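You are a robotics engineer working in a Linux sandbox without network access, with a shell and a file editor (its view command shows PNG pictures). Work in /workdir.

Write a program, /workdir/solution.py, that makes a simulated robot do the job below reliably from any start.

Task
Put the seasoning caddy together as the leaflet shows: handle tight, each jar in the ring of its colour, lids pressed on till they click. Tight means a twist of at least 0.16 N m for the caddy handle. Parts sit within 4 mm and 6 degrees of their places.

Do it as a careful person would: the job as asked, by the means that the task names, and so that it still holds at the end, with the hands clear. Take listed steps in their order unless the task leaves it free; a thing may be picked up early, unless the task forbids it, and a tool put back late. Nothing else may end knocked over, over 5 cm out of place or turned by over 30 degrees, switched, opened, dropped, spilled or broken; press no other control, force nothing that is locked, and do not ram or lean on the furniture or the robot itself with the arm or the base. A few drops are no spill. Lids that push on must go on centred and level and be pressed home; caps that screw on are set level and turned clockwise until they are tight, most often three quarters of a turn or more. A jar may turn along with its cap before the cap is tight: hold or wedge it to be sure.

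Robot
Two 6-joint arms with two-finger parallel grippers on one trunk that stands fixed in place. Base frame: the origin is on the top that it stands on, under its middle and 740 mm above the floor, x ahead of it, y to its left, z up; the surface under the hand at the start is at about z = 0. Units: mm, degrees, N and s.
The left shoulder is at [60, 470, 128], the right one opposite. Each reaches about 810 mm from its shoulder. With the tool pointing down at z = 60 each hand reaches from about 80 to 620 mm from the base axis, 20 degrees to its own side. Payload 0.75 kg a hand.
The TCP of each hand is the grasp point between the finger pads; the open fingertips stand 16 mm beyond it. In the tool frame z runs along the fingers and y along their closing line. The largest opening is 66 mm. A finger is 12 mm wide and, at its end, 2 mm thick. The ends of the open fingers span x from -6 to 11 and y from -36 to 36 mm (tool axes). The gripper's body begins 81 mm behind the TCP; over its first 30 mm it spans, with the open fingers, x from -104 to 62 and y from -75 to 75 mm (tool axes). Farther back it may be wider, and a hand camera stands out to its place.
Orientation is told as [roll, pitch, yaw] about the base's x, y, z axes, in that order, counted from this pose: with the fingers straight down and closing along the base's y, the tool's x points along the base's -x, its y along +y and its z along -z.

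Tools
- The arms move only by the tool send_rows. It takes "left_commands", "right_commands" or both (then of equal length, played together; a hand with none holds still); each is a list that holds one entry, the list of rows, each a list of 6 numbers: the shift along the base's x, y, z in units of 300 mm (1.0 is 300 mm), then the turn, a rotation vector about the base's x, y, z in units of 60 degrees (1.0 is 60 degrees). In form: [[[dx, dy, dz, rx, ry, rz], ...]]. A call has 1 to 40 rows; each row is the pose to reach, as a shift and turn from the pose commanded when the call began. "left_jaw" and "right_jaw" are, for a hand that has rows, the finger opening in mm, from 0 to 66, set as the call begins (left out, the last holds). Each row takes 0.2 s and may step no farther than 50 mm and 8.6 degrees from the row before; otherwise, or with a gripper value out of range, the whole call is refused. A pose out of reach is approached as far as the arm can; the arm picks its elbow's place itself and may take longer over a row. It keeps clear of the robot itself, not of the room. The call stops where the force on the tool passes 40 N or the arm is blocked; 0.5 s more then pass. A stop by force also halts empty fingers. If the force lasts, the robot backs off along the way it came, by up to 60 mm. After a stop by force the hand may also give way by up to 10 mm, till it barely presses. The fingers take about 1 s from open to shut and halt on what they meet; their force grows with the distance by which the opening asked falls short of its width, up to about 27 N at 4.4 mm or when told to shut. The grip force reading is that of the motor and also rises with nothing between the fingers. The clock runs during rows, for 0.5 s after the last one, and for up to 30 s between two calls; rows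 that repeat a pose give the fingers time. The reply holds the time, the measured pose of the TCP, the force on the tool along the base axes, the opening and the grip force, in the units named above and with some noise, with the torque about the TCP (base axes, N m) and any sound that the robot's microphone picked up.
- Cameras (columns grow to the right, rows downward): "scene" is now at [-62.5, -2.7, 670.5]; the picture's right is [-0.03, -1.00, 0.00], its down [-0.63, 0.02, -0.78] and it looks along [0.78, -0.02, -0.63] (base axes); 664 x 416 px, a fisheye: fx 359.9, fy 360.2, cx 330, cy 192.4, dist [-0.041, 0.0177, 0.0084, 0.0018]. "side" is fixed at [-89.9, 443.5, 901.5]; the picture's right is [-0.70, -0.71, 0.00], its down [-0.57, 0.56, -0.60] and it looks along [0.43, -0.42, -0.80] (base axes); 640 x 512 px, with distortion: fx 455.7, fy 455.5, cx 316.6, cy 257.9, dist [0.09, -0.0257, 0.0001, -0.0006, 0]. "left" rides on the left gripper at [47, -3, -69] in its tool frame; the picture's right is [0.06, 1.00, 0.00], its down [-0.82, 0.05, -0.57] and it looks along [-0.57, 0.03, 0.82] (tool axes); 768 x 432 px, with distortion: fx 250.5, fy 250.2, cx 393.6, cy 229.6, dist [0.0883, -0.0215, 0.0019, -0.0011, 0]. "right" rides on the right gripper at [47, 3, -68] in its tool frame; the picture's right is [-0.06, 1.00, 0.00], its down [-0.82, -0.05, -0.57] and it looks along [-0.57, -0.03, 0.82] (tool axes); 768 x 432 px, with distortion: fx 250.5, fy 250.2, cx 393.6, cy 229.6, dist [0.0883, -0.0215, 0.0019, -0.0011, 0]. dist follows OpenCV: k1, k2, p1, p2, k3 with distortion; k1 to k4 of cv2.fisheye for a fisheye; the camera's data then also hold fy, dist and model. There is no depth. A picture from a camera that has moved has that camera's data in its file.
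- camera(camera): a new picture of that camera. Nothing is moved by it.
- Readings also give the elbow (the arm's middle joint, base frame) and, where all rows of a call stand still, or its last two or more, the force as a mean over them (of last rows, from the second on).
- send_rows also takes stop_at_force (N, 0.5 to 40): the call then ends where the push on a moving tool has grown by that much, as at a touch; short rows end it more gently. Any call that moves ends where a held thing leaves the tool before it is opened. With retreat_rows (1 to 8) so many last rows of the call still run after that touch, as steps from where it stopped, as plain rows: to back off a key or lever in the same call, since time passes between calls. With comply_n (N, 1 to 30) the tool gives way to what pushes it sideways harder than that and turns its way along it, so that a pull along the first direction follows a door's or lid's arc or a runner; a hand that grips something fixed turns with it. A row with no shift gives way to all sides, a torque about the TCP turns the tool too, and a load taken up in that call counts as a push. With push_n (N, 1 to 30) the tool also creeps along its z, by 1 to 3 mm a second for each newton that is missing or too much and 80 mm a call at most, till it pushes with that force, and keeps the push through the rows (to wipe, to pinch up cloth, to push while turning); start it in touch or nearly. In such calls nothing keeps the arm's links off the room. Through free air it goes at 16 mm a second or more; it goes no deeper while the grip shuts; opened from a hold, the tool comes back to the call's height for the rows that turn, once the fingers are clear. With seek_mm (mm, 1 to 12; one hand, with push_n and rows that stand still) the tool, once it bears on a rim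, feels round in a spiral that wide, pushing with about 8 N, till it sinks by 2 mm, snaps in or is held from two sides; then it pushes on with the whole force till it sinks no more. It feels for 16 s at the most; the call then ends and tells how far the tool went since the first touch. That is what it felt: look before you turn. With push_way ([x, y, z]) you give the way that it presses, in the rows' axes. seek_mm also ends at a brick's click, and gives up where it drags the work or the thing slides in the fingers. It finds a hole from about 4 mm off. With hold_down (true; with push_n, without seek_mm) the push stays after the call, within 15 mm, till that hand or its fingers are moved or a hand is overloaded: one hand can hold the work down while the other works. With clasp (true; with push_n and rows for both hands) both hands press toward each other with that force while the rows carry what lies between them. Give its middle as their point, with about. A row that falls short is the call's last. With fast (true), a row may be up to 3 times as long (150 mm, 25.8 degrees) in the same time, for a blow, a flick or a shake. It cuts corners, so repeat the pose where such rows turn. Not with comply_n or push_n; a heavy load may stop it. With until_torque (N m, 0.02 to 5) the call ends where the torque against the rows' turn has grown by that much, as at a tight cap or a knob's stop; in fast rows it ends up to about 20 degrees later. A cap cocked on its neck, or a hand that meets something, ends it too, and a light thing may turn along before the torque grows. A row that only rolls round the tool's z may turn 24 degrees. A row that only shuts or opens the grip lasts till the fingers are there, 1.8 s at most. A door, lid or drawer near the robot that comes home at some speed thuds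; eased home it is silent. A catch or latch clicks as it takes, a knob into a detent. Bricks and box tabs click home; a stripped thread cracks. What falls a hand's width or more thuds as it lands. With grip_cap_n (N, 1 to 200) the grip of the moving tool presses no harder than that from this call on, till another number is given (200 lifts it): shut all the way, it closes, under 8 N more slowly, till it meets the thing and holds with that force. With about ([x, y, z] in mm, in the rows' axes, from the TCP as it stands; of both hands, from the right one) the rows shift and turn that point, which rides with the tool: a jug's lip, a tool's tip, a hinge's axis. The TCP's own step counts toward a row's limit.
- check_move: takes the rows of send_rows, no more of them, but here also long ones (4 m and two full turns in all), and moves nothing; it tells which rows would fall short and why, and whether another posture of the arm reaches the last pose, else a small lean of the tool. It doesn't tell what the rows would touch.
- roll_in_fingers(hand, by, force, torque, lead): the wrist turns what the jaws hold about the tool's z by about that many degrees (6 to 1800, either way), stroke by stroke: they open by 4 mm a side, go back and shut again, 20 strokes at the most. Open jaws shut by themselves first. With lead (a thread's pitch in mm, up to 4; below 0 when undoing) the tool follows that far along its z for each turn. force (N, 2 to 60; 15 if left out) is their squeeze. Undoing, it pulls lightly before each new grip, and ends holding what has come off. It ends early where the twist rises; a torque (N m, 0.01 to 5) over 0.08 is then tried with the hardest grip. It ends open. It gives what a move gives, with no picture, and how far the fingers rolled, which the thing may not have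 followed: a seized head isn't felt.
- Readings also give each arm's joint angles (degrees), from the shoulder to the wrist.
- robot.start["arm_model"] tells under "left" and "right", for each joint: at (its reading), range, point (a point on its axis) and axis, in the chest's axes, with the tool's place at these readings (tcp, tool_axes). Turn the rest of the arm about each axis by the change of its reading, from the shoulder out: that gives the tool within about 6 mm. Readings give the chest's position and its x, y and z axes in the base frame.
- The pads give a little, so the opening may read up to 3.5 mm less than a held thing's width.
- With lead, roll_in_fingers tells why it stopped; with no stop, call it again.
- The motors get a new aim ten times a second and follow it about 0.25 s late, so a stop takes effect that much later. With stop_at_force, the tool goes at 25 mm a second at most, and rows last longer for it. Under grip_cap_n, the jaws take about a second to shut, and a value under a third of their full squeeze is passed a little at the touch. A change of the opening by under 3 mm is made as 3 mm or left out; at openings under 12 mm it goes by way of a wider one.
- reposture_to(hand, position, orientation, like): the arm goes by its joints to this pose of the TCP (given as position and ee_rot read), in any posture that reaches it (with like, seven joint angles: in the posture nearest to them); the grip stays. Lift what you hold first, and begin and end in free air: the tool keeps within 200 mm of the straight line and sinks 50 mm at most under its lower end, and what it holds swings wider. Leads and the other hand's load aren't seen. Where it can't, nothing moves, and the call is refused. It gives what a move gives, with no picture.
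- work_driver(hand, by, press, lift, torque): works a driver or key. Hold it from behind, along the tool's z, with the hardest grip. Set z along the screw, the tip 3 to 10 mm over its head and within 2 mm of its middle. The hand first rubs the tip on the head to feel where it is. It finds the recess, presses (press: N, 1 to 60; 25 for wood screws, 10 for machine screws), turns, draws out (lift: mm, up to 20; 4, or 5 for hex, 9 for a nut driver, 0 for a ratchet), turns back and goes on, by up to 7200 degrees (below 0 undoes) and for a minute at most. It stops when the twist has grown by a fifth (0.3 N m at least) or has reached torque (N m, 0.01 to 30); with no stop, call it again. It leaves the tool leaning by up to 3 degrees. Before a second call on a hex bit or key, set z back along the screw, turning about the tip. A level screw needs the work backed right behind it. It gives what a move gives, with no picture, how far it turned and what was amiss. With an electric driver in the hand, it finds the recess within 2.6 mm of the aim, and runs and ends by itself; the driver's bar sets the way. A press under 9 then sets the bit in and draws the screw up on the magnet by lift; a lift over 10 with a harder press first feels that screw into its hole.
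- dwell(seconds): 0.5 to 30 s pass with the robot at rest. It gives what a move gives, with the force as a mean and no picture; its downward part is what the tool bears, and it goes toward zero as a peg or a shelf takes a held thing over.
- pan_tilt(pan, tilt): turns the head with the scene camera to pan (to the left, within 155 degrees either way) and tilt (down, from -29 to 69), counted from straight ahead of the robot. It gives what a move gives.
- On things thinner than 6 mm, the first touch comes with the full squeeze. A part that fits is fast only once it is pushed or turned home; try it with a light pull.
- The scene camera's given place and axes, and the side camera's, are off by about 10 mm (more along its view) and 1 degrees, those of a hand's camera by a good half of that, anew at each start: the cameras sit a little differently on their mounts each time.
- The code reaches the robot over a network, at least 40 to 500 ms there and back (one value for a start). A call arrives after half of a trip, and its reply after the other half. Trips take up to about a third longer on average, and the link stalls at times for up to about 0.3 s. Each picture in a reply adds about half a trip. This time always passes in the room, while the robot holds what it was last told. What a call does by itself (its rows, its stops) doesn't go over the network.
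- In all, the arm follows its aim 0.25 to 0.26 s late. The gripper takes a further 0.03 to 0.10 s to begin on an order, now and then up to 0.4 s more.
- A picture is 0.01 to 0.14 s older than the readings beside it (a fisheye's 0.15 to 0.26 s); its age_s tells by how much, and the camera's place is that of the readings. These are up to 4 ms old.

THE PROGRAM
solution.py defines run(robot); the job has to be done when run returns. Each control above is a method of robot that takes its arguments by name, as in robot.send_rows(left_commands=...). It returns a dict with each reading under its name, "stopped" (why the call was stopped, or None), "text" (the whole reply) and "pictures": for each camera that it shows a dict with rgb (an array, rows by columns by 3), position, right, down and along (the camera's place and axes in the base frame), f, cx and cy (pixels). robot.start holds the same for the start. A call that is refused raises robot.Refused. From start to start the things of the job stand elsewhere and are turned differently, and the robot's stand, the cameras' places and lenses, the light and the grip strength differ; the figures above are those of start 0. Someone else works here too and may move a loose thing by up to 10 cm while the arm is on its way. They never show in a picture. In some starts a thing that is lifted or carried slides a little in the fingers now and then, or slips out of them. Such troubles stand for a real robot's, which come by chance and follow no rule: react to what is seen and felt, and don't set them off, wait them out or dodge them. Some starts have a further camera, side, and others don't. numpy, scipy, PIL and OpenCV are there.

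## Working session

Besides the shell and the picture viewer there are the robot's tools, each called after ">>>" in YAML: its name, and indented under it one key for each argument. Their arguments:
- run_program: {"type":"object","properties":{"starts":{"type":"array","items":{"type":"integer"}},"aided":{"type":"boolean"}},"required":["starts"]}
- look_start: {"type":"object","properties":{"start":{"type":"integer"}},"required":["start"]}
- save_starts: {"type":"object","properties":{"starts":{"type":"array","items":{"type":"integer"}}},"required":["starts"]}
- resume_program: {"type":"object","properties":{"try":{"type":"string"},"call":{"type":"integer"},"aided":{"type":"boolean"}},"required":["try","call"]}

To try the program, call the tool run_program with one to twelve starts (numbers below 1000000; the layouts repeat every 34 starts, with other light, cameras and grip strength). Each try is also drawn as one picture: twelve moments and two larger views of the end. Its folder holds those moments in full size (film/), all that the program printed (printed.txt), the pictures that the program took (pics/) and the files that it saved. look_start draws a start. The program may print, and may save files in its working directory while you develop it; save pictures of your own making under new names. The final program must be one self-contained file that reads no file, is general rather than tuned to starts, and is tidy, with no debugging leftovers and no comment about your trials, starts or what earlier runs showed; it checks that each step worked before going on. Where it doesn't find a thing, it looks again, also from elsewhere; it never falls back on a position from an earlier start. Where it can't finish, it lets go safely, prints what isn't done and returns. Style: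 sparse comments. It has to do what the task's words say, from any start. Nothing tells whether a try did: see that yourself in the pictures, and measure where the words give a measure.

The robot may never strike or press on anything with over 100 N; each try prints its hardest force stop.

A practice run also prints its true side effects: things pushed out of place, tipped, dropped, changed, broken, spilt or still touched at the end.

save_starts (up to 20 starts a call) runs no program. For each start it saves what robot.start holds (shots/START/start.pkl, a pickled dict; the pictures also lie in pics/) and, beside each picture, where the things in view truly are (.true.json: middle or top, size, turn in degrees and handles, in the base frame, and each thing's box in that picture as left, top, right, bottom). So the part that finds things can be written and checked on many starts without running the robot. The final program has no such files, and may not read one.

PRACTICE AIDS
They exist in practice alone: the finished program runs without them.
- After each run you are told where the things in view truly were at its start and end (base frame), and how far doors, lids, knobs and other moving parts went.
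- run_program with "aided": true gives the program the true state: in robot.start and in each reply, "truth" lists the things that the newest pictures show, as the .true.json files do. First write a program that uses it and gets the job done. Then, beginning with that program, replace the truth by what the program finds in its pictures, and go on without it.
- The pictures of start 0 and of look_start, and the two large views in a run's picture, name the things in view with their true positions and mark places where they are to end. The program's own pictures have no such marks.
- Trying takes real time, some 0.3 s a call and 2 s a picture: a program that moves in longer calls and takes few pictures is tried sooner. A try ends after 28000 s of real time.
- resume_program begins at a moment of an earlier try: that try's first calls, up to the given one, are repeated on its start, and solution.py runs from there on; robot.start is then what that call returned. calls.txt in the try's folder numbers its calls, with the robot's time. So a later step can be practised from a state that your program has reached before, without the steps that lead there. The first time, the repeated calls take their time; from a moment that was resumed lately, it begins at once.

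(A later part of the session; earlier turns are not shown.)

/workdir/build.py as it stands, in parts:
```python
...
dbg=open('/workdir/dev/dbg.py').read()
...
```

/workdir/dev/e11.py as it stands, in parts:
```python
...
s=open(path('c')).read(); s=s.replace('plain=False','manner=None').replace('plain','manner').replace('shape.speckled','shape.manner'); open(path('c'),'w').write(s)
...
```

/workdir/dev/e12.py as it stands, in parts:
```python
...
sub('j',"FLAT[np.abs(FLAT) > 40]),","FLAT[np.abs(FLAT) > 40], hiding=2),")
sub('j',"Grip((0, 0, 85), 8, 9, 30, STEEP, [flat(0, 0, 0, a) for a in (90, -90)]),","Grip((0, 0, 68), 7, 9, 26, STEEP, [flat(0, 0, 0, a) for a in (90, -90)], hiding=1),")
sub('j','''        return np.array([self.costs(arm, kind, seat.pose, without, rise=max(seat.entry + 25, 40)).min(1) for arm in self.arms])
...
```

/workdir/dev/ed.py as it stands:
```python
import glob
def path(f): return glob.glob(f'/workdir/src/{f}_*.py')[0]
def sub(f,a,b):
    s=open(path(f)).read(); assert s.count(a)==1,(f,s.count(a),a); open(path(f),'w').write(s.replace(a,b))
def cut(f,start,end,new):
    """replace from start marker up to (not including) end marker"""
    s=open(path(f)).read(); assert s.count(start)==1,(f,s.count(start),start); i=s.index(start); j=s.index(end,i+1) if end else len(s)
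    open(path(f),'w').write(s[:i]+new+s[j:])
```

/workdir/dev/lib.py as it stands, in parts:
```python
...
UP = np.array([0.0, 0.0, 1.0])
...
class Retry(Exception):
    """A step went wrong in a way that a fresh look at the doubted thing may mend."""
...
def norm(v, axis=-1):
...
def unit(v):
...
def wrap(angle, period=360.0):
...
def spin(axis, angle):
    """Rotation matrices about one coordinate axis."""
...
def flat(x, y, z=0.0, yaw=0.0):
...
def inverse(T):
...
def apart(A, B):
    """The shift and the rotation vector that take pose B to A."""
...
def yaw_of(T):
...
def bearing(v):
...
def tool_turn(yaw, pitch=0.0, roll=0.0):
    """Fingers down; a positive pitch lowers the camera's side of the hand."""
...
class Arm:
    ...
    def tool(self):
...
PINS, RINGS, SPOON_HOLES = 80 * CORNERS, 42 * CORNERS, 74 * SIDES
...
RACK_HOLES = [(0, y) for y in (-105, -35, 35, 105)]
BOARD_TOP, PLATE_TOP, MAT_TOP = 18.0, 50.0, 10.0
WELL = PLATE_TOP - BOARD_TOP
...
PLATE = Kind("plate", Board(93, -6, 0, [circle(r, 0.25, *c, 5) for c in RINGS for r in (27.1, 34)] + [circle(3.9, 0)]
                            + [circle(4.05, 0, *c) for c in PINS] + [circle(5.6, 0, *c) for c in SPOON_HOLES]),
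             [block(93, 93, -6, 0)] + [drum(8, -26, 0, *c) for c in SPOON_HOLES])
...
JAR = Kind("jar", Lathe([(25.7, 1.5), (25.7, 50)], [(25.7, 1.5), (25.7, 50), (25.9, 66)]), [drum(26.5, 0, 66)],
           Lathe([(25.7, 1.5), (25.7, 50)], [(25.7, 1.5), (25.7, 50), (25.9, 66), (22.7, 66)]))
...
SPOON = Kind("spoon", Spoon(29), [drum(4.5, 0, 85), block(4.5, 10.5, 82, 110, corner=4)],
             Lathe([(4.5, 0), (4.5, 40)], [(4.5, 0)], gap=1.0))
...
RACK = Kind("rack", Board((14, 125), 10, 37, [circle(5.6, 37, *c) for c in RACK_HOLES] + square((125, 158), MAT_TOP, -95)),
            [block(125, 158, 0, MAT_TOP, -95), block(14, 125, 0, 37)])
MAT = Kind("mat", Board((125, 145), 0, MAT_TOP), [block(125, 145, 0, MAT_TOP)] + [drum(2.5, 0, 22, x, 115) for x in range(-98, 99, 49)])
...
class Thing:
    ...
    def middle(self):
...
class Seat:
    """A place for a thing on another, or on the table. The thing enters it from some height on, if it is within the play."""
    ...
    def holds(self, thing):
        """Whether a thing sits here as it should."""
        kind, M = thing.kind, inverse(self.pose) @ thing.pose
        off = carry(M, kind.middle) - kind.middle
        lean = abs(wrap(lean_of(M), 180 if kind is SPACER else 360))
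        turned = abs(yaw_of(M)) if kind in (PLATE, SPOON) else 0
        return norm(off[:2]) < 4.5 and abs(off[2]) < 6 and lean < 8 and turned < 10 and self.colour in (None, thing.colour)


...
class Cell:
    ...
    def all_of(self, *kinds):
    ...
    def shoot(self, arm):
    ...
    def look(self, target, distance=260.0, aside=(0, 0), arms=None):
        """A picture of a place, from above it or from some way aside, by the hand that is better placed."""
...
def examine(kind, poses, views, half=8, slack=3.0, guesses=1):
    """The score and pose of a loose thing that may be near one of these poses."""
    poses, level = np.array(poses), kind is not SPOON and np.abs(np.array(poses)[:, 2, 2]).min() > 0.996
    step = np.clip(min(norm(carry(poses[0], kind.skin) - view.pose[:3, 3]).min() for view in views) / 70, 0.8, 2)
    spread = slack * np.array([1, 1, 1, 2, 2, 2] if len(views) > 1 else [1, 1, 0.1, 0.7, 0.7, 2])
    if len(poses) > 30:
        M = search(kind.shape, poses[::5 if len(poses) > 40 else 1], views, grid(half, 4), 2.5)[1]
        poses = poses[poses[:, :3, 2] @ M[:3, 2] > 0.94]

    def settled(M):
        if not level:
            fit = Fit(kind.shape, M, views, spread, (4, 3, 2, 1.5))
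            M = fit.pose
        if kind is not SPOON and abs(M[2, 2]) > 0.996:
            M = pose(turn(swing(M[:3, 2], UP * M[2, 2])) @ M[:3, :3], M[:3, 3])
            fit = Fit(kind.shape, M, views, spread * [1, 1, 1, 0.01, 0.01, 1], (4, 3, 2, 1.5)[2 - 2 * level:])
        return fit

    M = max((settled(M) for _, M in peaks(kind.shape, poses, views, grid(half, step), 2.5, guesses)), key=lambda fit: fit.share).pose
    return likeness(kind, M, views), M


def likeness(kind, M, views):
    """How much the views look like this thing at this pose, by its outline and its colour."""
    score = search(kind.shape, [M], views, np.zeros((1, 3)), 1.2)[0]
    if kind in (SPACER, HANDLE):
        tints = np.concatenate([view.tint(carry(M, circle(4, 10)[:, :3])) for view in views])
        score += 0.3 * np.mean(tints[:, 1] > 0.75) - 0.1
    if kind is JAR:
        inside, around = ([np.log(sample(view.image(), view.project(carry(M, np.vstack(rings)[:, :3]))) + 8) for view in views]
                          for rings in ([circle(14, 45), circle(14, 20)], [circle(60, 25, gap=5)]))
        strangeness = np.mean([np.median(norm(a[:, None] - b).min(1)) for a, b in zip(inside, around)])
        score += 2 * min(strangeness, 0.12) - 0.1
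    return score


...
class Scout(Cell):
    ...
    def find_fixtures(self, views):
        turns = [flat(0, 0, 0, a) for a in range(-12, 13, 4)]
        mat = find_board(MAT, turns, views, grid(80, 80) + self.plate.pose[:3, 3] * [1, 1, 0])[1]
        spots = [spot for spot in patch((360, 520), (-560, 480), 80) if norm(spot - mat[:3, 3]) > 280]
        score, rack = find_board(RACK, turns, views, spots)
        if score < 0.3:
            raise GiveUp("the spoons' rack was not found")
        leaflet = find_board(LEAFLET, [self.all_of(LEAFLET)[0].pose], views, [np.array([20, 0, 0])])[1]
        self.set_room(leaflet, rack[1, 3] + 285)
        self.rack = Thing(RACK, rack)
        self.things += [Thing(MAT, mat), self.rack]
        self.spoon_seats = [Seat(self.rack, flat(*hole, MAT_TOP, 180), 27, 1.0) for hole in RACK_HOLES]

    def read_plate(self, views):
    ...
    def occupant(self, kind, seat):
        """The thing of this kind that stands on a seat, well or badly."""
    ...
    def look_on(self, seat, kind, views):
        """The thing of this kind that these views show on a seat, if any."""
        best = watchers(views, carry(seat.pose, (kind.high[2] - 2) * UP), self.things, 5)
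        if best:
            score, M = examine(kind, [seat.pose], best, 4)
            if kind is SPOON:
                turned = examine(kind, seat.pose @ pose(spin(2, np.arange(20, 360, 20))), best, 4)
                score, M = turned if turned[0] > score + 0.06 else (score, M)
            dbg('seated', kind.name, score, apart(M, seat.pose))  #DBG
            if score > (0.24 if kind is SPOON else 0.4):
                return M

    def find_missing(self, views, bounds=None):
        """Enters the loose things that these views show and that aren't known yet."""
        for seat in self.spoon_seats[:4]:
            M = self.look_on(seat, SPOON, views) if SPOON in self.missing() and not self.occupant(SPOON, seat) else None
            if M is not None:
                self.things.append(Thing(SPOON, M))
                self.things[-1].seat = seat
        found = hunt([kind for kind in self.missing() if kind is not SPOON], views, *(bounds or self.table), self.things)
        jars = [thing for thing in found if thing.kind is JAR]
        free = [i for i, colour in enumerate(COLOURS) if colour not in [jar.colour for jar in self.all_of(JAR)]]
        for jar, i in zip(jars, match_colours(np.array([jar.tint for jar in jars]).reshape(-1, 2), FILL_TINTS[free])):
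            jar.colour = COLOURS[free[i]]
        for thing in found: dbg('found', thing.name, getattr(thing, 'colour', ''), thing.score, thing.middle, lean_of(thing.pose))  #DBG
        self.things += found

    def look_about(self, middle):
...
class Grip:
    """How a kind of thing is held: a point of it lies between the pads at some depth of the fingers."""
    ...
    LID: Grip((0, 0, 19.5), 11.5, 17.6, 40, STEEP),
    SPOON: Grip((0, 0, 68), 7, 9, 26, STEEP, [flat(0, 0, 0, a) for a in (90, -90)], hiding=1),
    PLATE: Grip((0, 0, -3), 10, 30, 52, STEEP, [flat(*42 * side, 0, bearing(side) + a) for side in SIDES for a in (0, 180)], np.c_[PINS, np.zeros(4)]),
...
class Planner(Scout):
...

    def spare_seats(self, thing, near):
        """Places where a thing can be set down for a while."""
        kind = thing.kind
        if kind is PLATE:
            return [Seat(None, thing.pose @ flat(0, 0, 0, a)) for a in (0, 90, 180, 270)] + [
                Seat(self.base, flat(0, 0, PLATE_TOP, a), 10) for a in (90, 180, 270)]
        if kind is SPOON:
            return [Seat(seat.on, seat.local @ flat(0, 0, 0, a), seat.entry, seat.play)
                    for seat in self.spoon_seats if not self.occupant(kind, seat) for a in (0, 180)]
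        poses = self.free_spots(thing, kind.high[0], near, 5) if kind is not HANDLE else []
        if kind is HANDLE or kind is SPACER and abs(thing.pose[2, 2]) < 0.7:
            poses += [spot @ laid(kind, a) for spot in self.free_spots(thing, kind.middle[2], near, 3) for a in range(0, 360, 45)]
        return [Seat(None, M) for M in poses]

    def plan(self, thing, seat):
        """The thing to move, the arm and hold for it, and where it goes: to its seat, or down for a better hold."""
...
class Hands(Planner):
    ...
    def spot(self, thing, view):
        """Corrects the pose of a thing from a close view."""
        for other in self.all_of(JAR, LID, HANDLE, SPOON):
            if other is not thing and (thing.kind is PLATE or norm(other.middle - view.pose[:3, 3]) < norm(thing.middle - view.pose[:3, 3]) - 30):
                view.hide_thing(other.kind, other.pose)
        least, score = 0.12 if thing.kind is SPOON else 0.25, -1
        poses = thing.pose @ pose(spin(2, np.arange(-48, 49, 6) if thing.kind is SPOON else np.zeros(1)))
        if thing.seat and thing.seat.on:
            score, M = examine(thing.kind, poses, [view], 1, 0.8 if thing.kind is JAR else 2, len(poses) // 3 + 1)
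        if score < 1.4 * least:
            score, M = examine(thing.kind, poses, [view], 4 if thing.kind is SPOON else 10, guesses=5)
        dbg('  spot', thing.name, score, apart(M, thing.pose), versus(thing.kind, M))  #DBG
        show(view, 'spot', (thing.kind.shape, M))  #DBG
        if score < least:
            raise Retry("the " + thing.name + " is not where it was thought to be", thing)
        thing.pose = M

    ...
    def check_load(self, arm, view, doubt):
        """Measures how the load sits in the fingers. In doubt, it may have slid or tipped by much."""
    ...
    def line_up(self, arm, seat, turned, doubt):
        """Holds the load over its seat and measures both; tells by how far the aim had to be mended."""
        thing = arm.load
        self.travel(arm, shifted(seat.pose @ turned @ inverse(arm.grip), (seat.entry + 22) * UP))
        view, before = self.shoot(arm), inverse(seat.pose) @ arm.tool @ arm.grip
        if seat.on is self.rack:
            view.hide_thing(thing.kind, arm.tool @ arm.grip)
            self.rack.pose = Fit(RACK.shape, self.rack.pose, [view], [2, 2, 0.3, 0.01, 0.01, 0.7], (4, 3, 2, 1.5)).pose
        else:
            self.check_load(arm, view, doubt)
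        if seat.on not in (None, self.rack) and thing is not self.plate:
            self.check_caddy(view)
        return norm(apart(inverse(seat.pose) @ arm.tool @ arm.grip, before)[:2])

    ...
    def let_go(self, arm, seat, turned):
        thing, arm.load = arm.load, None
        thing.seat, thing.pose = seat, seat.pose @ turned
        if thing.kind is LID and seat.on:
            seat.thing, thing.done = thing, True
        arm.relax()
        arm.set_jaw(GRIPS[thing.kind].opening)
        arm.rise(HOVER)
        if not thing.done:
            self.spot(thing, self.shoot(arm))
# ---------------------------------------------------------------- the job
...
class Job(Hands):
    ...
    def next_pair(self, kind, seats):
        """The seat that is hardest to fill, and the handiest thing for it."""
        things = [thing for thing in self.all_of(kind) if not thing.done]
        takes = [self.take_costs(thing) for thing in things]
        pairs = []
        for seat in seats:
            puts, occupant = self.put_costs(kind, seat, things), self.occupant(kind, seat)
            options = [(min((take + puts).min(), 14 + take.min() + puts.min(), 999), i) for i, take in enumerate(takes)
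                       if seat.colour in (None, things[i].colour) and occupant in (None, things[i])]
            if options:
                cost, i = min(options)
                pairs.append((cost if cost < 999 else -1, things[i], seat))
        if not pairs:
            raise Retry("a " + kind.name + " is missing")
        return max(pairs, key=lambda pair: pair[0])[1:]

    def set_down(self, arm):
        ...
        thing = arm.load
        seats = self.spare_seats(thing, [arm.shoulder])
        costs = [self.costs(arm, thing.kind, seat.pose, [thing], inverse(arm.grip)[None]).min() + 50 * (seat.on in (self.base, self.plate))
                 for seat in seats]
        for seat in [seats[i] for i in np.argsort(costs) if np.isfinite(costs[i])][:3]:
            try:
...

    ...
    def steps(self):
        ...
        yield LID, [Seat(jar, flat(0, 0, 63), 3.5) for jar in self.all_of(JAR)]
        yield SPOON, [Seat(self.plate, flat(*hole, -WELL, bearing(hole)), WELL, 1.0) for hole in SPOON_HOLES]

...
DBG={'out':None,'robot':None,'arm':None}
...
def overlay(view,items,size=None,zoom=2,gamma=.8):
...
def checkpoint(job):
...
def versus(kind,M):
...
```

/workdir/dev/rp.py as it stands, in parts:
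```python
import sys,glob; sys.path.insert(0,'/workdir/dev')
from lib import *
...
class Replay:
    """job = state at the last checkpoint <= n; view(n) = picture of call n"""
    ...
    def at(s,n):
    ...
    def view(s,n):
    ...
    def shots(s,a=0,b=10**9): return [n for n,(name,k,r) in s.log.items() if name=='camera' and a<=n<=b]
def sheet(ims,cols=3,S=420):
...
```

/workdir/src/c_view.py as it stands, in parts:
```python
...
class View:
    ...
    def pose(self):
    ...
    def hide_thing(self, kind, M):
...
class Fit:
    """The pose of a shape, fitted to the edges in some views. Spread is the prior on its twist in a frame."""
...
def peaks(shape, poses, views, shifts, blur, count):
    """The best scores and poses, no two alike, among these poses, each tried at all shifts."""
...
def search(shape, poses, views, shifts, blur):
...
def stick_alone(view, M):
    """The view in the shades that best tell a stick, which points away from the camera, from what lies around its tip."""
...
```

View /workdir/view/a.png

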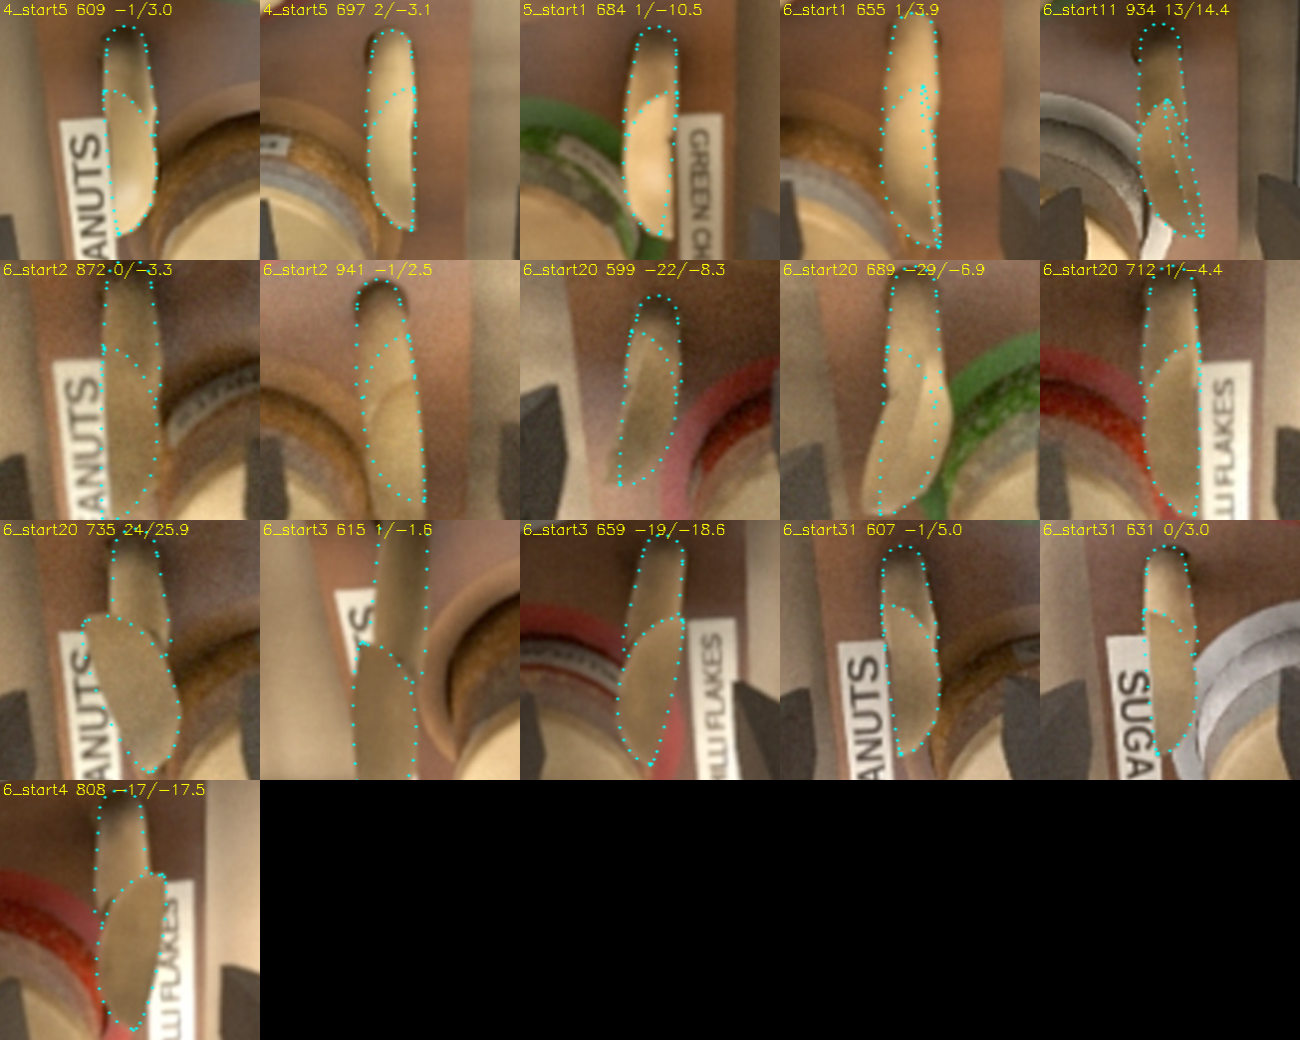

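```bash
cd /workdir && cat > dev/e17.py <<'EOF'
import sys; sys.path.insert(0,'/workdir/dev')
from ed import *
sub('j','Grip((0, 0, 68), 7, 9, 26,','Grip((0, 0, 85), 8, 9, 30,')
sub('j','''        poses = thing.pose @ pose(spin(2, np.arange(-48, 49, 6) if thing.kind is SPOON else np.zeros(1)))
        if thing.seat and thing.seat.on:
            score, M = examine(thing.kind, poses, [view], 1, 0.8 if thing.kind is JAR else 2, len(poses) // 3 + 1)
        if score < 1.4 * least:
            score, M = examine(thing.kind, poses, [view], 4 if thing.kind is SPOON else 10, guesses=5)''','''        if thing.kind is SPOON:
            score, M = examine_spoon(thing.pose, [view], 60)
        elif thing.seat and thing.seat.on:
            score, M = examine(thing.kind, [thing.pose], [view], 1, 0.8 if thing.kind is JAR else 2)
        if score < 1.4 * least and thing.kind is not SPOON:
            score, M = examine(thing.kind, [thing.pose], [view], 10, guesses=5)''')
sub('h','''    if len(poses) > 30:
        M = search(''','''    if kind is SPOON and len(poses) == 1:
        spread[5] = 0.01
    if len(poses) > 30:
        M = search(''')
sub('h','def likeness(','''def examine_spoon(M, views, most):
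    """The score and pose of a spoon that stands in a hole. It counts as turned only where that shows plainly."""
    turns = np.outer([1, -1], np.linspace(12, most, 9)).ravel()
    kept, turned = (examine(SPOON, M @ pose(spin(2, angles)), views, 4, guesses=3) for angles in (np.zeros(1), turns))
    DBG['ks'] = kept, turned  #DBG
    return turned if turned[0] > kept[0] + 0.06 else kept


def likeness(''')
sub('i','''            score, M = examine(kind, [seat.pose], best, 4)
            if kind is SPOON:
                turned = examine(kind, seat.pose @ pose(spin(2, np.arange(20, 360, 20))), best, 4)
                score, M = turned if turned[0] > score + 0.06 else (score, M)
''','''            score, M = examine_spoon(seat.pose, best, 170) if kind is SPOON else examine(kind, [seat.pose], best, 4)
''')
EOF
python3 dev/e17.py && python3 build.py && cat > dev/t87.py <<'EOF'
import sys,re; sys.path.insert(0,'/workdir/dev')
from rp import *
for run in sorted(glob.glob('runs/02[456]_*')):
    L=[]; cur=None
    for l in open(f'{run}/out.txt'):
        m=re.match(r'(\d+) plan (\w+) \[(.*?)\].* to \[(.*?)\]',l)
        if m: cur=(int(m[1]),np.array(m[3].split(),float),np.array(m[4].split(),float)) if m[2]=='spoon' else None; k=0
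        elif cur and re.match(r'\d+ +probe',l): k=1
        elif cur and re.match(r'\d+ +spot spoon',l): L.append((int(l.split()[0]),cur[0],cur[1+k],k))
    if not L: continue
    R=Replay(run); out=[]
    for n,c,p,k in L[:12]:
        job=R.at(c); view=R.view(n)
        rack=job.all_of(RACK)[0]
        seat=min([Seat(job.plate, flat(*hole, -WELL, bearing(hole)), WELL, 1.0) for hole in SPOON_HOLES]+[Seat(rack, flat(*hole, MAT_TOP, 180), 27, 1.0) for hole in RACK_HOLES],key=lambda s:norm(s.pose[:2,3]-p[:2])); t=Thing(SPOON,seat.pose); t.seat=seat
        tr=DBG['truth']; tr=tr['things'] if isinstance(tr,dict) else tr
        x=min((x for x in tr if x['name'].endswith('spoon')),key=lambda x:norm(t.middle-x['centre'])); x=dict(x,yaw=x['yaw']-90)
        if abs(wrap(x['yaw']-yaw_of(seat.pose)))>90: t.pose=t.pose@flat(0,0,0,180)
        y0=yaw_of(t.pose)
        try: job.spot(t,view)
        except Retry: out.append('R'); continue
        a,b=DBG['ks']; e=wrap(x['yaw']-y0)
        out.append(f"{e:.0f}" + (f"[{a[0]:.2f} {b[0]-a[0]:+.2f} {wrap(yaw_of(b[1])-y0):.0f}]" if abs(e)>4 or b[0]>a[0]+.02 or a[0]<.25 else ''))
    print(run[5:],*out)
EOF
time python3 dev/t87.py
```

```text
024_start3 0[0.36 +0.12 -14] 1 0 2 0 0 0 0 0 -1 -1 1
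024_start5 1 -1 1 0 1 1[0.36 +0.02 -1] 1 2[0.62 +0.03 2]
025_start0 -0 1 -0[0.27 +0.05 18] -0 -0[0.29 +0.03 -12] -1 -1 -1[0.59 +0.02 -1] -0 1
025_start1 0[0.31 +0.03 -9] 0 0 4[0.63 +0.02 3] 0 1 0 -56[0.03 +0.16 -28] R -56[0.09 +0.24 34]
025_start12 1 1 1[0.18 +0.13 -59] -2 1 0[0.40 +0.06 10] 1 0
025_start3 0[0.39 +0.11 -7] 0 R
026_start1 0[0.35 +0.08 9] 1 0 1 0[0.57 +0.04 -1] 2 0[0.40 +0.03 0] 0
026_start11 -0 -2 -0 0 -0 13[0.23 +0.06 14] -0 -1
026_start2 0[0.21 +0.12 17] 0 0 -1 0 5[0.43 +0.19 5] 0 -1[0.46 +0.09 3]
026_start20 0 -22[0.35 +0.08 -15] 1 -29[0.47 -0.08 -8] 1[0.56 +0.07 -2] 1[0.44 +0.18 3] 0 24[0.38 +0.10 23]
026_start3 0[0.44 +0.10 -12] 2[0.54 +0.02 1] 2 1[0.48 +0.04 -1] 0 1 0 1 0[0.54 +0.08 -10] -19[0.30 +0.13 -24]
026_start31 -0 -1[0.49 +0.03 5] -0 0[0.33 +0.13 32] -0 -2 -0 -1[0.47 +0.07 -0]
026_start4 -0 3[0.50 +0.02 -6] 3 1 1 0 1 1 -0 -17[0.40 +0.03 -17]
026_start8 0 2[0.55 +0.02 2] 2 -0 0 3[0.45 +0.09 3] 3[0.66 +0.03 2] -0 0 1[0.55 +0.04 2] 0 1[0.34 +0.10 11]
real	0m11.531s
user	0m10.833s
sys	0m0.702s
```

```bash
cd /workdir && ls runs/026_start20/ck_7* runs/026_start4/ck_8* && cat > dev/e18.py <<'EOF'
def experiment(job, robot):
    checkpoint(job)
    for thing in job.all_of(SPOON):
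        out = unit((thing.middle - job.plate.pose[:3, 3])[:2])
        for d, a in ((170, 0), (170, 60), (170, -60)):
            v = job.look(thing.middle + 40 * UP, d, a * out)
            dbg('view', thing.middle, d, a, v and v[0].pose[:3, 3] - thing.middle)
    job.look_about(job.plate.pose[:3, 3])
EOF
python3 build.py dbg runs/026_start20/ck_735.pkl dev/e18.py
```

```text
runs/026_start20/ck_712.pkl
runs/026_start20/ck_73.pkl
runs/026_start20/ck_735.pkl
runs/026_start4/ck_808.pkl
```

>>> resume_program:
  try: "026_start20"
  call: 735
  aided: true

```text
start 20: the program ran to its end; ended at 1222 s after 32 calls; force stops 0; side effects: none; picture: runs/028_start20/film.png
truly, at the start (base frame, mm): caddy base middle [287.0, -27.0, 31.0], turned -85.0 degrees; brass spacer middle [181.0, 311.0, 8.0], turned -90.0 degrees; brass spacer middle [478.0, 226.0, 13.0], turned 24.0 degrees; brass spacer middle [185.0, 119.0, 8.0], turned -75.0 degrees; brass spacer middle [498.0, 343.0, 13.0], turned 55.0 degrees; jar holder plate middle [325.0, 210.0, 23.0], turned -90.0 degrees; chilli flake jar middle [459.0, -215.0, 38.0], turned -180.0 degrees; seasoning spoon middle [408.0, -217.0, 65.0], turned -90.0 degrees; sugar jar middle [296.0, -278.0, 43.0], turned 110.0 degrees; seasoning spoon middle [408.0, -287.0, 65.0], turned -90.0 degrees; peanut jar middle [329.0, -363.0, 43.0], turned -90.0 degrees; seasoning spoon middle [409.0, -357.0, 65.0], turned -90.0 degrees; green chilli jar middle [516.0, -442.0, 33.0], turned 144.0 degrees; seasoning spoon middle [409.0, -427.0, 65.0], turned -90.0 degrees; caddy handle middle [95.0, 211.0, 12.0], turned -179.0 degrees; jar lid middle [211.0, -234.0, 23.0], turned 33.0 degrees
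truly, at the end (base frame, mm): caddy base middle [287.0, -26.0, 31.0], turned -85.0 degrees; brass spacer middle [200.0, 46.0, 31.0], turned -139.0 degrees; brass spacer middle [359.0, 61.0, 31.0], turned -112.0 degrees; jar holder plate middle [288.0, -26.0, 37.0], turned -85.0 degrees; chilli flake jar middle [241.0, 12.0, 51.0], turned -158.0 degrees; seasoning spoon middle [281.0, 48.0, 73.0], turned -176.0 degrees; sugar jar middle [250.0, -71.0, 51.0], turned 10.0 degrees; seasoning spoon middle [294.0, -100.0, 73.0], turned 0.0 degrees; peanut jar middle [326.0, 20.0, 51.0], turned -26.0 degrees; seasoning spoon middle [215.0, -33.0, 73.0], turned -84.0 degrees; green chilli jar middle [335.0, -64.0, 51.0], turned -122.0 degrees; seasoning spoon middle [361.0, -18.0, 73.0], turned 96.0 degrees; caddy handle middle [287.0, -26.0, 97.0], turned 35.0 degrees; jar lid middle [335.0, -64.0, 91.0], turned 68.0 degrees; jar lid middle [250.0, -71.0, 91.0], turned 98.0 degrees; jar lid middle [241.0, 12.0, 91.0], turned 119.0 degrees
```

```bash
cd /workdir && cat > dev/t88.py <<'EOF'
import sys,re; sys.path.insert(0,'/workdir/dev')
from rp import *
R=Replay('028_start20'); job=R.job; N=R.shots(); V=[R.view(n) for n in N]
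for n in N[:1]+N[-1:]:
    R.view(n); print(n,[(x['centre'],x['yaw']) for x in DBG['truth'] if x['name'].endswith('spoon')])
ims=[]
for i,t in enumerate(job.all_of(SPOON)):
    M=t.seat.pose
    for views in [[v] for v in V[3*i:3*i+3]]+[V[3*i:3*i+3],V[12:]]:
        A=np.arange(-30,31,5); sc=[]
        for a in A:
            s,P=examine(SPOON,[M@flat(0,0,0,a)],views,2); sc.append(s)
        f=Fit(SPOON.shape,M,views,[1,1,.5,.5,.5,10],(4,3,2,1.5))
        print(i,len(views),' '.join(f'{100*s:.0f}' for s in sc),'| fit %.1f %.2f'%(wrap(yaw_of(f.pose)-yaw_of(M)),f.share))
        im=overlay(views[0],[(SPOON.shape,f.pose)],90,2.9); ims.append(im)
sheet(ims,5,260)
EOF
python3 dev/t88.py
```

```text
737 [([281.0, 48.0, 73.0], -176.0), ([294.0, -100.0, 73.0], 0.0), ([215.0, -33.0, 73.0], -84.0), ([361.0, -18.0, 73.0], 96.0)]
767 [([281.0, 48.0, 73.0], -176.0), ([294.0, -100.0, 73.0], 0.0), ([215.0, -33.0, 73.0], -84.0), ([361.0, -18.0, 73.0], 96.0)]
0 1 21 24 31 30 39 50 61 57 46 34 34 28 26 | fit 0.5 0.78
0 1 14 25 27 36 45 50 52 51 44 39 36 33 22 | fit 0.5 0.57
0 1 16 20 34 33 33 39 40 37 34 28 36 32 25 | fit -0.3 0.68
0 3 22 21 25 37 44 53 57 53 44 36 31 25 23 | fit 0.5 0.67
0 3 31 30 30 34 37 41 44 44 41 37 32 26 24 | fit -0.9 0.58
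1 1 17 25 25 23 20 41 50 45 35 17 15 10 -0 | fit 1.4 0.71
1 1 25 27 31 52 56 62 63 61 54 47 44 34 29 | fit 1.2 0.84
1 1 10 19 20 20 25 30 40 36 6 18 13 10 12 | fit 0.1 0.72
1 3 21 24 30 36 40 50 58 56 40 30 26 17 12 | fit 0.5 0.75
1 3 27 23 28 32 41 41 43 44 40 35 29 28 26 | fit 1.1 0.56
2 1 16 28 35 43 56 60 59 45 21 17 14 10 9 | fit -5.1 0.89
2 1 27 25 37 48 51 52 47 35 31 16 15 14 16 | fit -5.5 0.83
2 1 33 40 43 45 48 51 48 38 32 27 20 18 15 | fit -6.0 0.68
2 3 19 31 41 51 57 60 54 45 34 24 19 15 10 | fit -5.3 0.77
2 3 31 31 33 35 42 44 36 32 34 30 30 28 25 | fit -5.6 0.60
3 1 24 30 32 36 47 54 53 49 38 28 27 27 25 | fit -1.5 0.75
3 1 29 31 35 32 36 45 47 46 36 32 27 20 14 | fit -0.8 0.77
3 1 20 24 30 37 41 38 40 45 40 36 33 27 26 | fit -1.3 0.70
3 3 28 31 36 37 45 55 57 49 43 34 31 28 21 | fit -1.2 0.69
3 3 25 30 33 38 42 50 53 53 47 43 42 44 39 | fit 0.6 0.69
```

View /workdir/view/a.png

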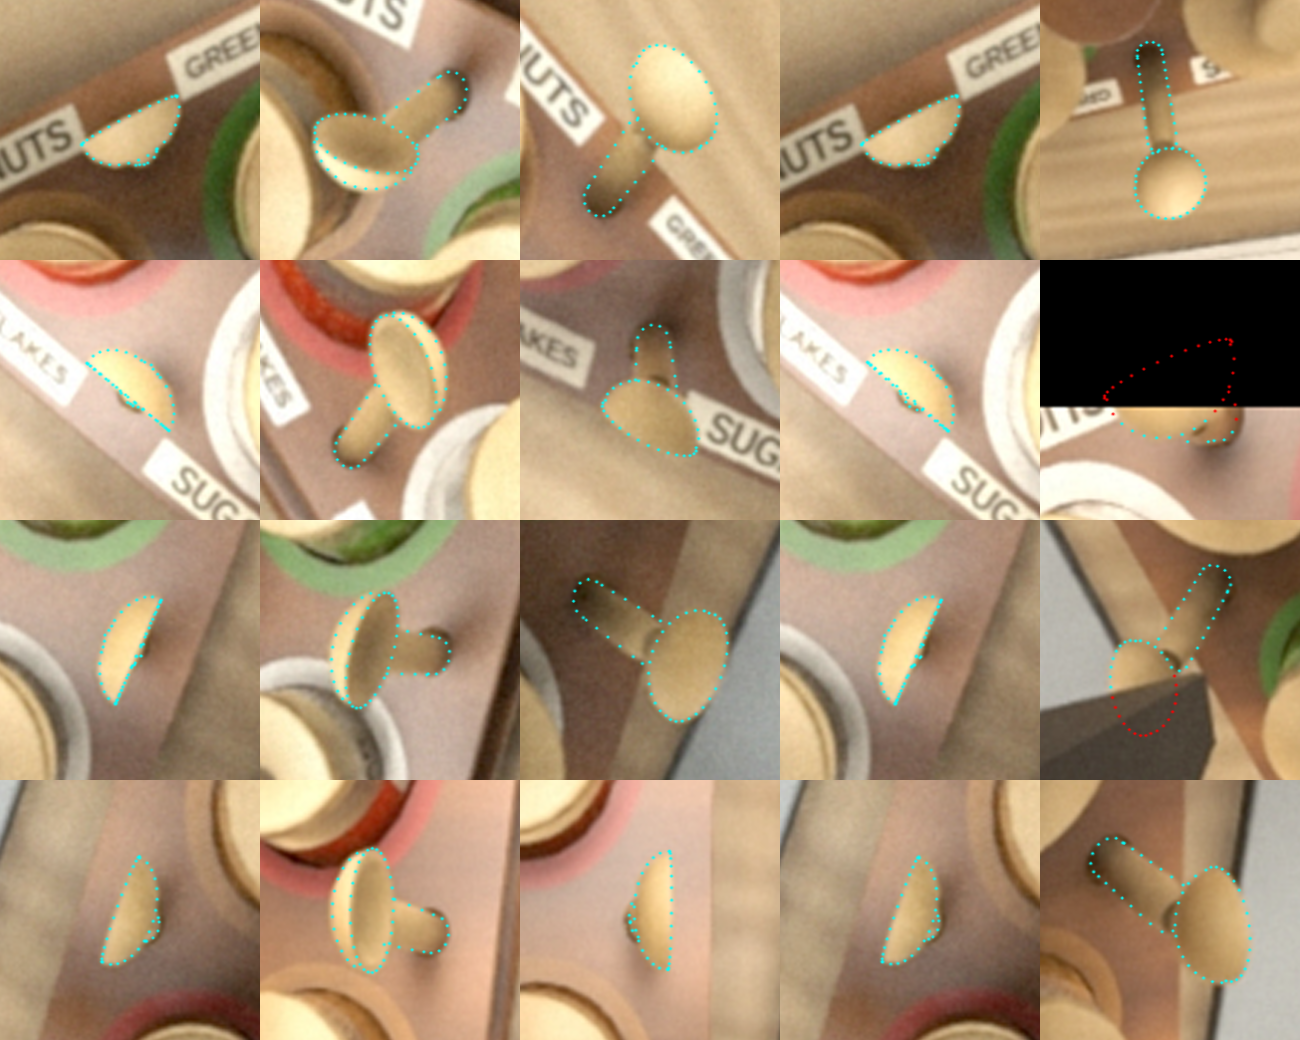

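```bash
cd /workdir && cat > dev/e19.py <<'EOF'
import sys; sys.path.insert(0,'/workdir/dev')
from ed import *
cut('h','def examine_spoon(','def likeness(','')
sub('h','''    if kind is SPOON and len(poses) == 1:
        spread[5] = 0.01
''','')
sub('i','''            score, M = examine_spoon(seat.pose, best, 170) if kind is SPOON else examine(kind, [seat.pose], best, 4)
''','''            score, M = examine(kind, [seat.pose], best, 4)
            if kind is SPOON:
                turned = examine(kind, seat.pose @ pose(spin(2, np.arange(15, 360, 15))), best, 4, guesses=3)
                score, M = turned if turned[0] > score + 0.06 else (score, M)
''')
sub('j','''        if thing.kind is SPOON:
            score, M = examine_spoon(thing.pose, [view], 60)
        elif thing.seat and thing.seat.on:
            score, M = examine(thing.kind, [thing.pose], [view], 1, 0.8 if thing.kind is JAR else 2)
        if score < 1.4 * least and thing.kind is not SPOON:
            score, M = examine(thing.kind, [thing.pose], [view], 10, guesses=5)''','''        free = np.r_[np.ones(5), 0.01 if thing.kind is SPOON else 1]  # seen edge-on, a spoon doesn't show its turn
        if thing.seat and thing.seat.on:
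            score, M = examine(thing.kind, [thing.pose], [view], 1, free * (0.8 if thing.kind is JAR else 2))
        if score < 1.4 * least:
            score, M = examine(thing.kind, [thing.pose], [view], 4 if thing.kind is SPOON else 10, free * 3, 5)''')
sub('j','''        if not thing.done:
            self.spot(thing, self.shoot(arm))''','''        if thing.kind is SPOON:
            M = self.look_on(seat, SPOON, self.look(thing.middle + 40 * UP, 170, 25 * seat.pose[:2, 0], [arm]))
            if M is None:
                raise Retry("the spoon doesn't show in its hole", thing)
            thing.pose = M
        elif not thing.done:
            self.spot(thing, self.shoot(arm))''')
sub('i',"dbg('seated', kind.name, score, apart(M, seat.pose))","dbg('seated', kind.name, score, apart(M, seat.pose), versus(kind, M))")
sub('e','''        turned = abs(yaw_of(M)) if kind in (PLATE, SPOON) else 0
        return norm(off[:2]) < 4.5 and abs(off[2]) < 6 and lean < 8 and turned < 10 and self.colour in (None, thing.colour)''','''        turned = abs(yaw_of(M)) > {PLATE: 10, SPOON: 4.5}.get(kind, 180)
        return norm(off[:2]) < 4.5 and abs(off[2]) < 6 and lean < 8 and not turned and self.colour in (None, thing.colour)''')
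sub('k','''                cost, i = min(options)
                pairs.append((cost if cost < 999 else -1, things[i], seat))''','''                cost, i = min(options)
                pairs.append((np.mean([min(option[0], 60) for option in options]) if cost < 999 else -1, things[i], seat))''')
sub('j','[2, 2, 0.3, 0.01, 0.01, 0.7]','[2, 2, 0.01, 0.01, 0.01, 0.7]')
EOF
python3 dev/e19.py && python3 build.py && cat > dev/t89.py <<'EOF'
import sys,re; sys.path.insert(0,'/workdir/dev')
from rp import *
R=Replay('026_start8',806); ims=[]
N=[n for n in R.shots(806,1300)]
for n in N:
    v=R.view(n)
    if v.width>12: continue
    job=R.job; tool=v.arm.tool; M=tool@inverse(pose(spin(2,90))@pose(tool_turn(0,0),(0,0,68))@flat(-3,0,-7)); frame=tool@flat(3,0,7)
    tips=frame@pose(spin(1,np.arange(-16,17,2)))@inverse(frame)@M; sh=stick_alone(v,M)
    g=peaks(SPOON.held,tips,[sh],np.outer(np.arange(-3,3.1,.5),tool[:3,1]),1.2,1)[0][1]
    f=Fit(SPOON.held,g,[sh],[.7,1,.7,2,3,1],(4,3,2,1.5),frame)
    a=overlay(v,[(SPOON.held,f.pose)],110,2.36); cv2.putText(a,f'{n} {f.share:.2f}',(2,14),0,.5,(0,255,255)); ims+=[a,overlay(sh,[(SPOON.held,f.pose)],110,2.36)]
sheet(ims[:24],6,216)
EOF
python3 dev/t89.py
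```

```text
(no output)
```

View /workdir/view/a.png

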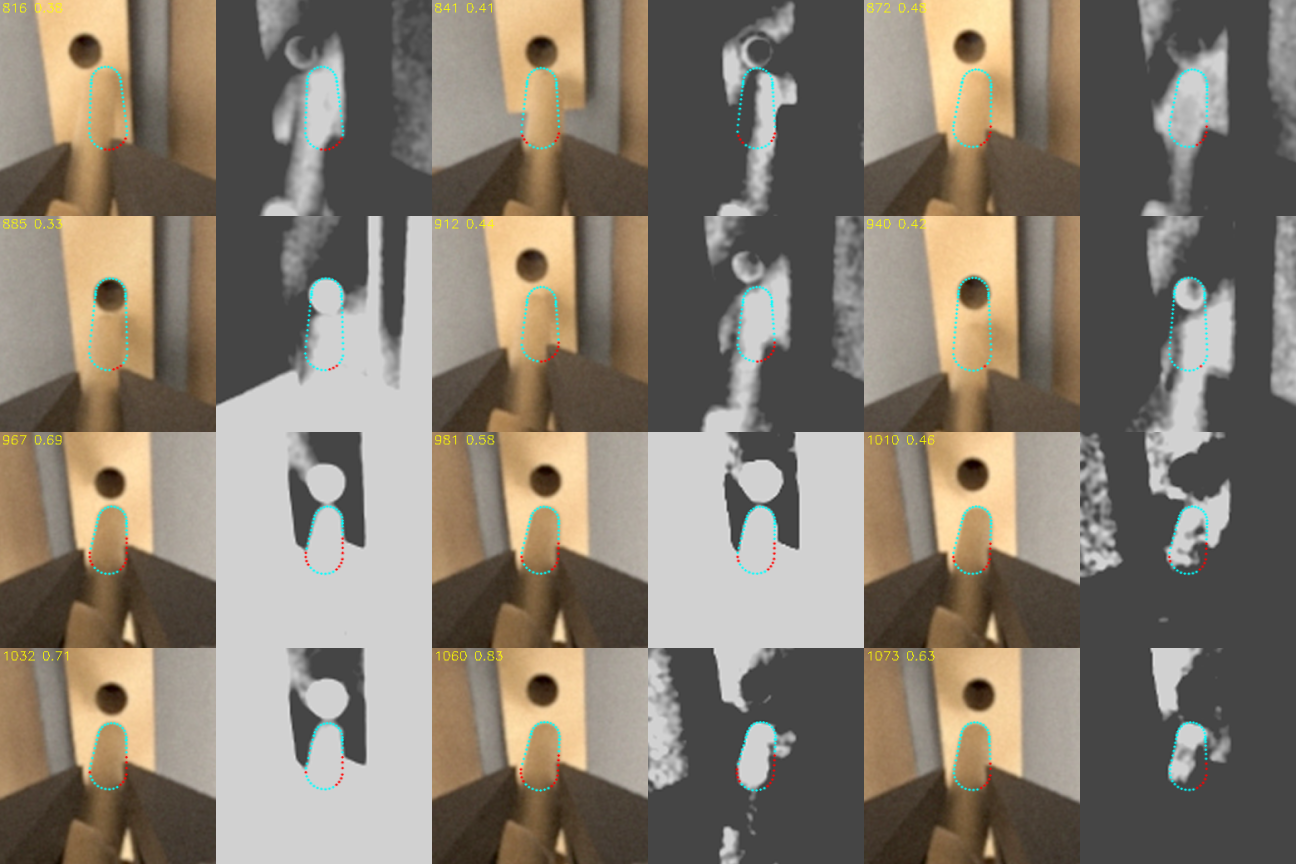

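```bash
cd /workdir && cat > dev/e20.py <<'EOF'
import sys; sys.path.insert(0,'/workdir/dev')
from ed import *
sub('i','''        self.rack = Thing(RACK, rack)
        self.things += [Thing(MAT, mat), self.rack]
        self.spoon_seats = [Seat(self.rack, flat(*hole, MAT_TOP, 180), 27, 1.0) for hole in RACK_HOLES]
''','''        self.rack = Thing(RACK, rack)
        self.things += [Thing(MAT, mat), self.rack]
''')
sub('i','''        for seat in self.spoon_seats[:4]:
''','''        for seat in [Seat(self.rack, flat(*hole, MAT_TOP, 180)) for hole in RACK_HOLES]:
''')
sub('j','''            return [Seat(seat.on, seat.local @ flat(0, 0, 0, a), seat.entry, seat.play)
                    for seat in self.spoon_seats if not self.occupant(kind, seat) for a in (0, 180)]''','''            return [seat for seat in self.spoon_seats() if self.occupant(kind, seat) in (None, thing)]''')
sub('j','''    def spare_seats(self''','''    def spoon_seats(self):
        return [Seat(self.plate, flat(*hole, -WELL, bearing(hole)), WELL, 1.0) for hole in SPOON_HOLES]

    def spare_seats(self''')
sub('j','''        if seat.on is self.rack:
            view.hide_thing(thing.kind, arm.tool @ arm.grip)
            self.rack.pose = Fit(RACK.shape, self.rack.pose, [view], [2, 2, 0.01, 0.01, 0.01, 0.7], (4, 3, 2, 1.5)).pose
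        else:
            self.check_load(arm, view, doubt)
        if seat.on not in (None, self.rack) and thing is not self.plate:''','''        self.check_load(arm, view, doubt)
        if seat.on and thing is not self.plate:''')
sub('k','''        yield SPOON, [Seat(self.plate, flat(*hole, -WELL, bearing(hole)), WELL, 1.0) for hole in SPOON_HOLES]''','''        yield SPOON, self.spoon_seats()''')
sub('k','''            if kind is SPOON:
                self.spoon_seats = self.spoon_seats[:4] + seats
''','')
sub('k','''inverse(arm.grip)[None]).min() + 50 * (seat.on in (self.base, self.plate))
''','''inverse(arm.grip)[None]).min() + 50 * (seat.on is self.base)
''')
EOF
python3 dev/e20.py && python3 build.py dbg && cat > dev/t90.py <<'EOF'
import sys,re; sys.path.insert(0,'/workdir/dev')
from rp import *
R=Replay('026_start8',647); job=R.job; del job.spoon_seats
seats=job.spoon_seats()
for _ in range(12):
    for thing in job.all_of(SPOON):
        if thing.seat in seats and not thing.seat.thing and thing.seat.holds(thing): thing.seat.thing,thing.done=thing,True
    if all(s.thing for s in seats): break
    thing,seat=job.next_pair(SPOON,[s for s in seats if not s.thing])
    if seat.holds(thing): thing.seat=seat; print('holds'); continue
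    t,side,h,s=job.plan(thing,seat); print(t.middle.round(),side,h,s.pose[:3,3].round(),s is seat); t.pose,t.seat=s.pose,s
EOF
python3 dev/t90.py
```

```text
[ 420. -181.   64.] 1 13 [282.   2.  18.] False
[282.   2.  73.] 0 13 [295. 150.  18.] True
[ 419. -320.   64.] 1 7 [362.  70.  18.] True
[ 419. -251.   64.] 1 15 [215.  82.  18.] True
[ 420. -108.   66.] 1 13 [282.   2.  18.] True
```

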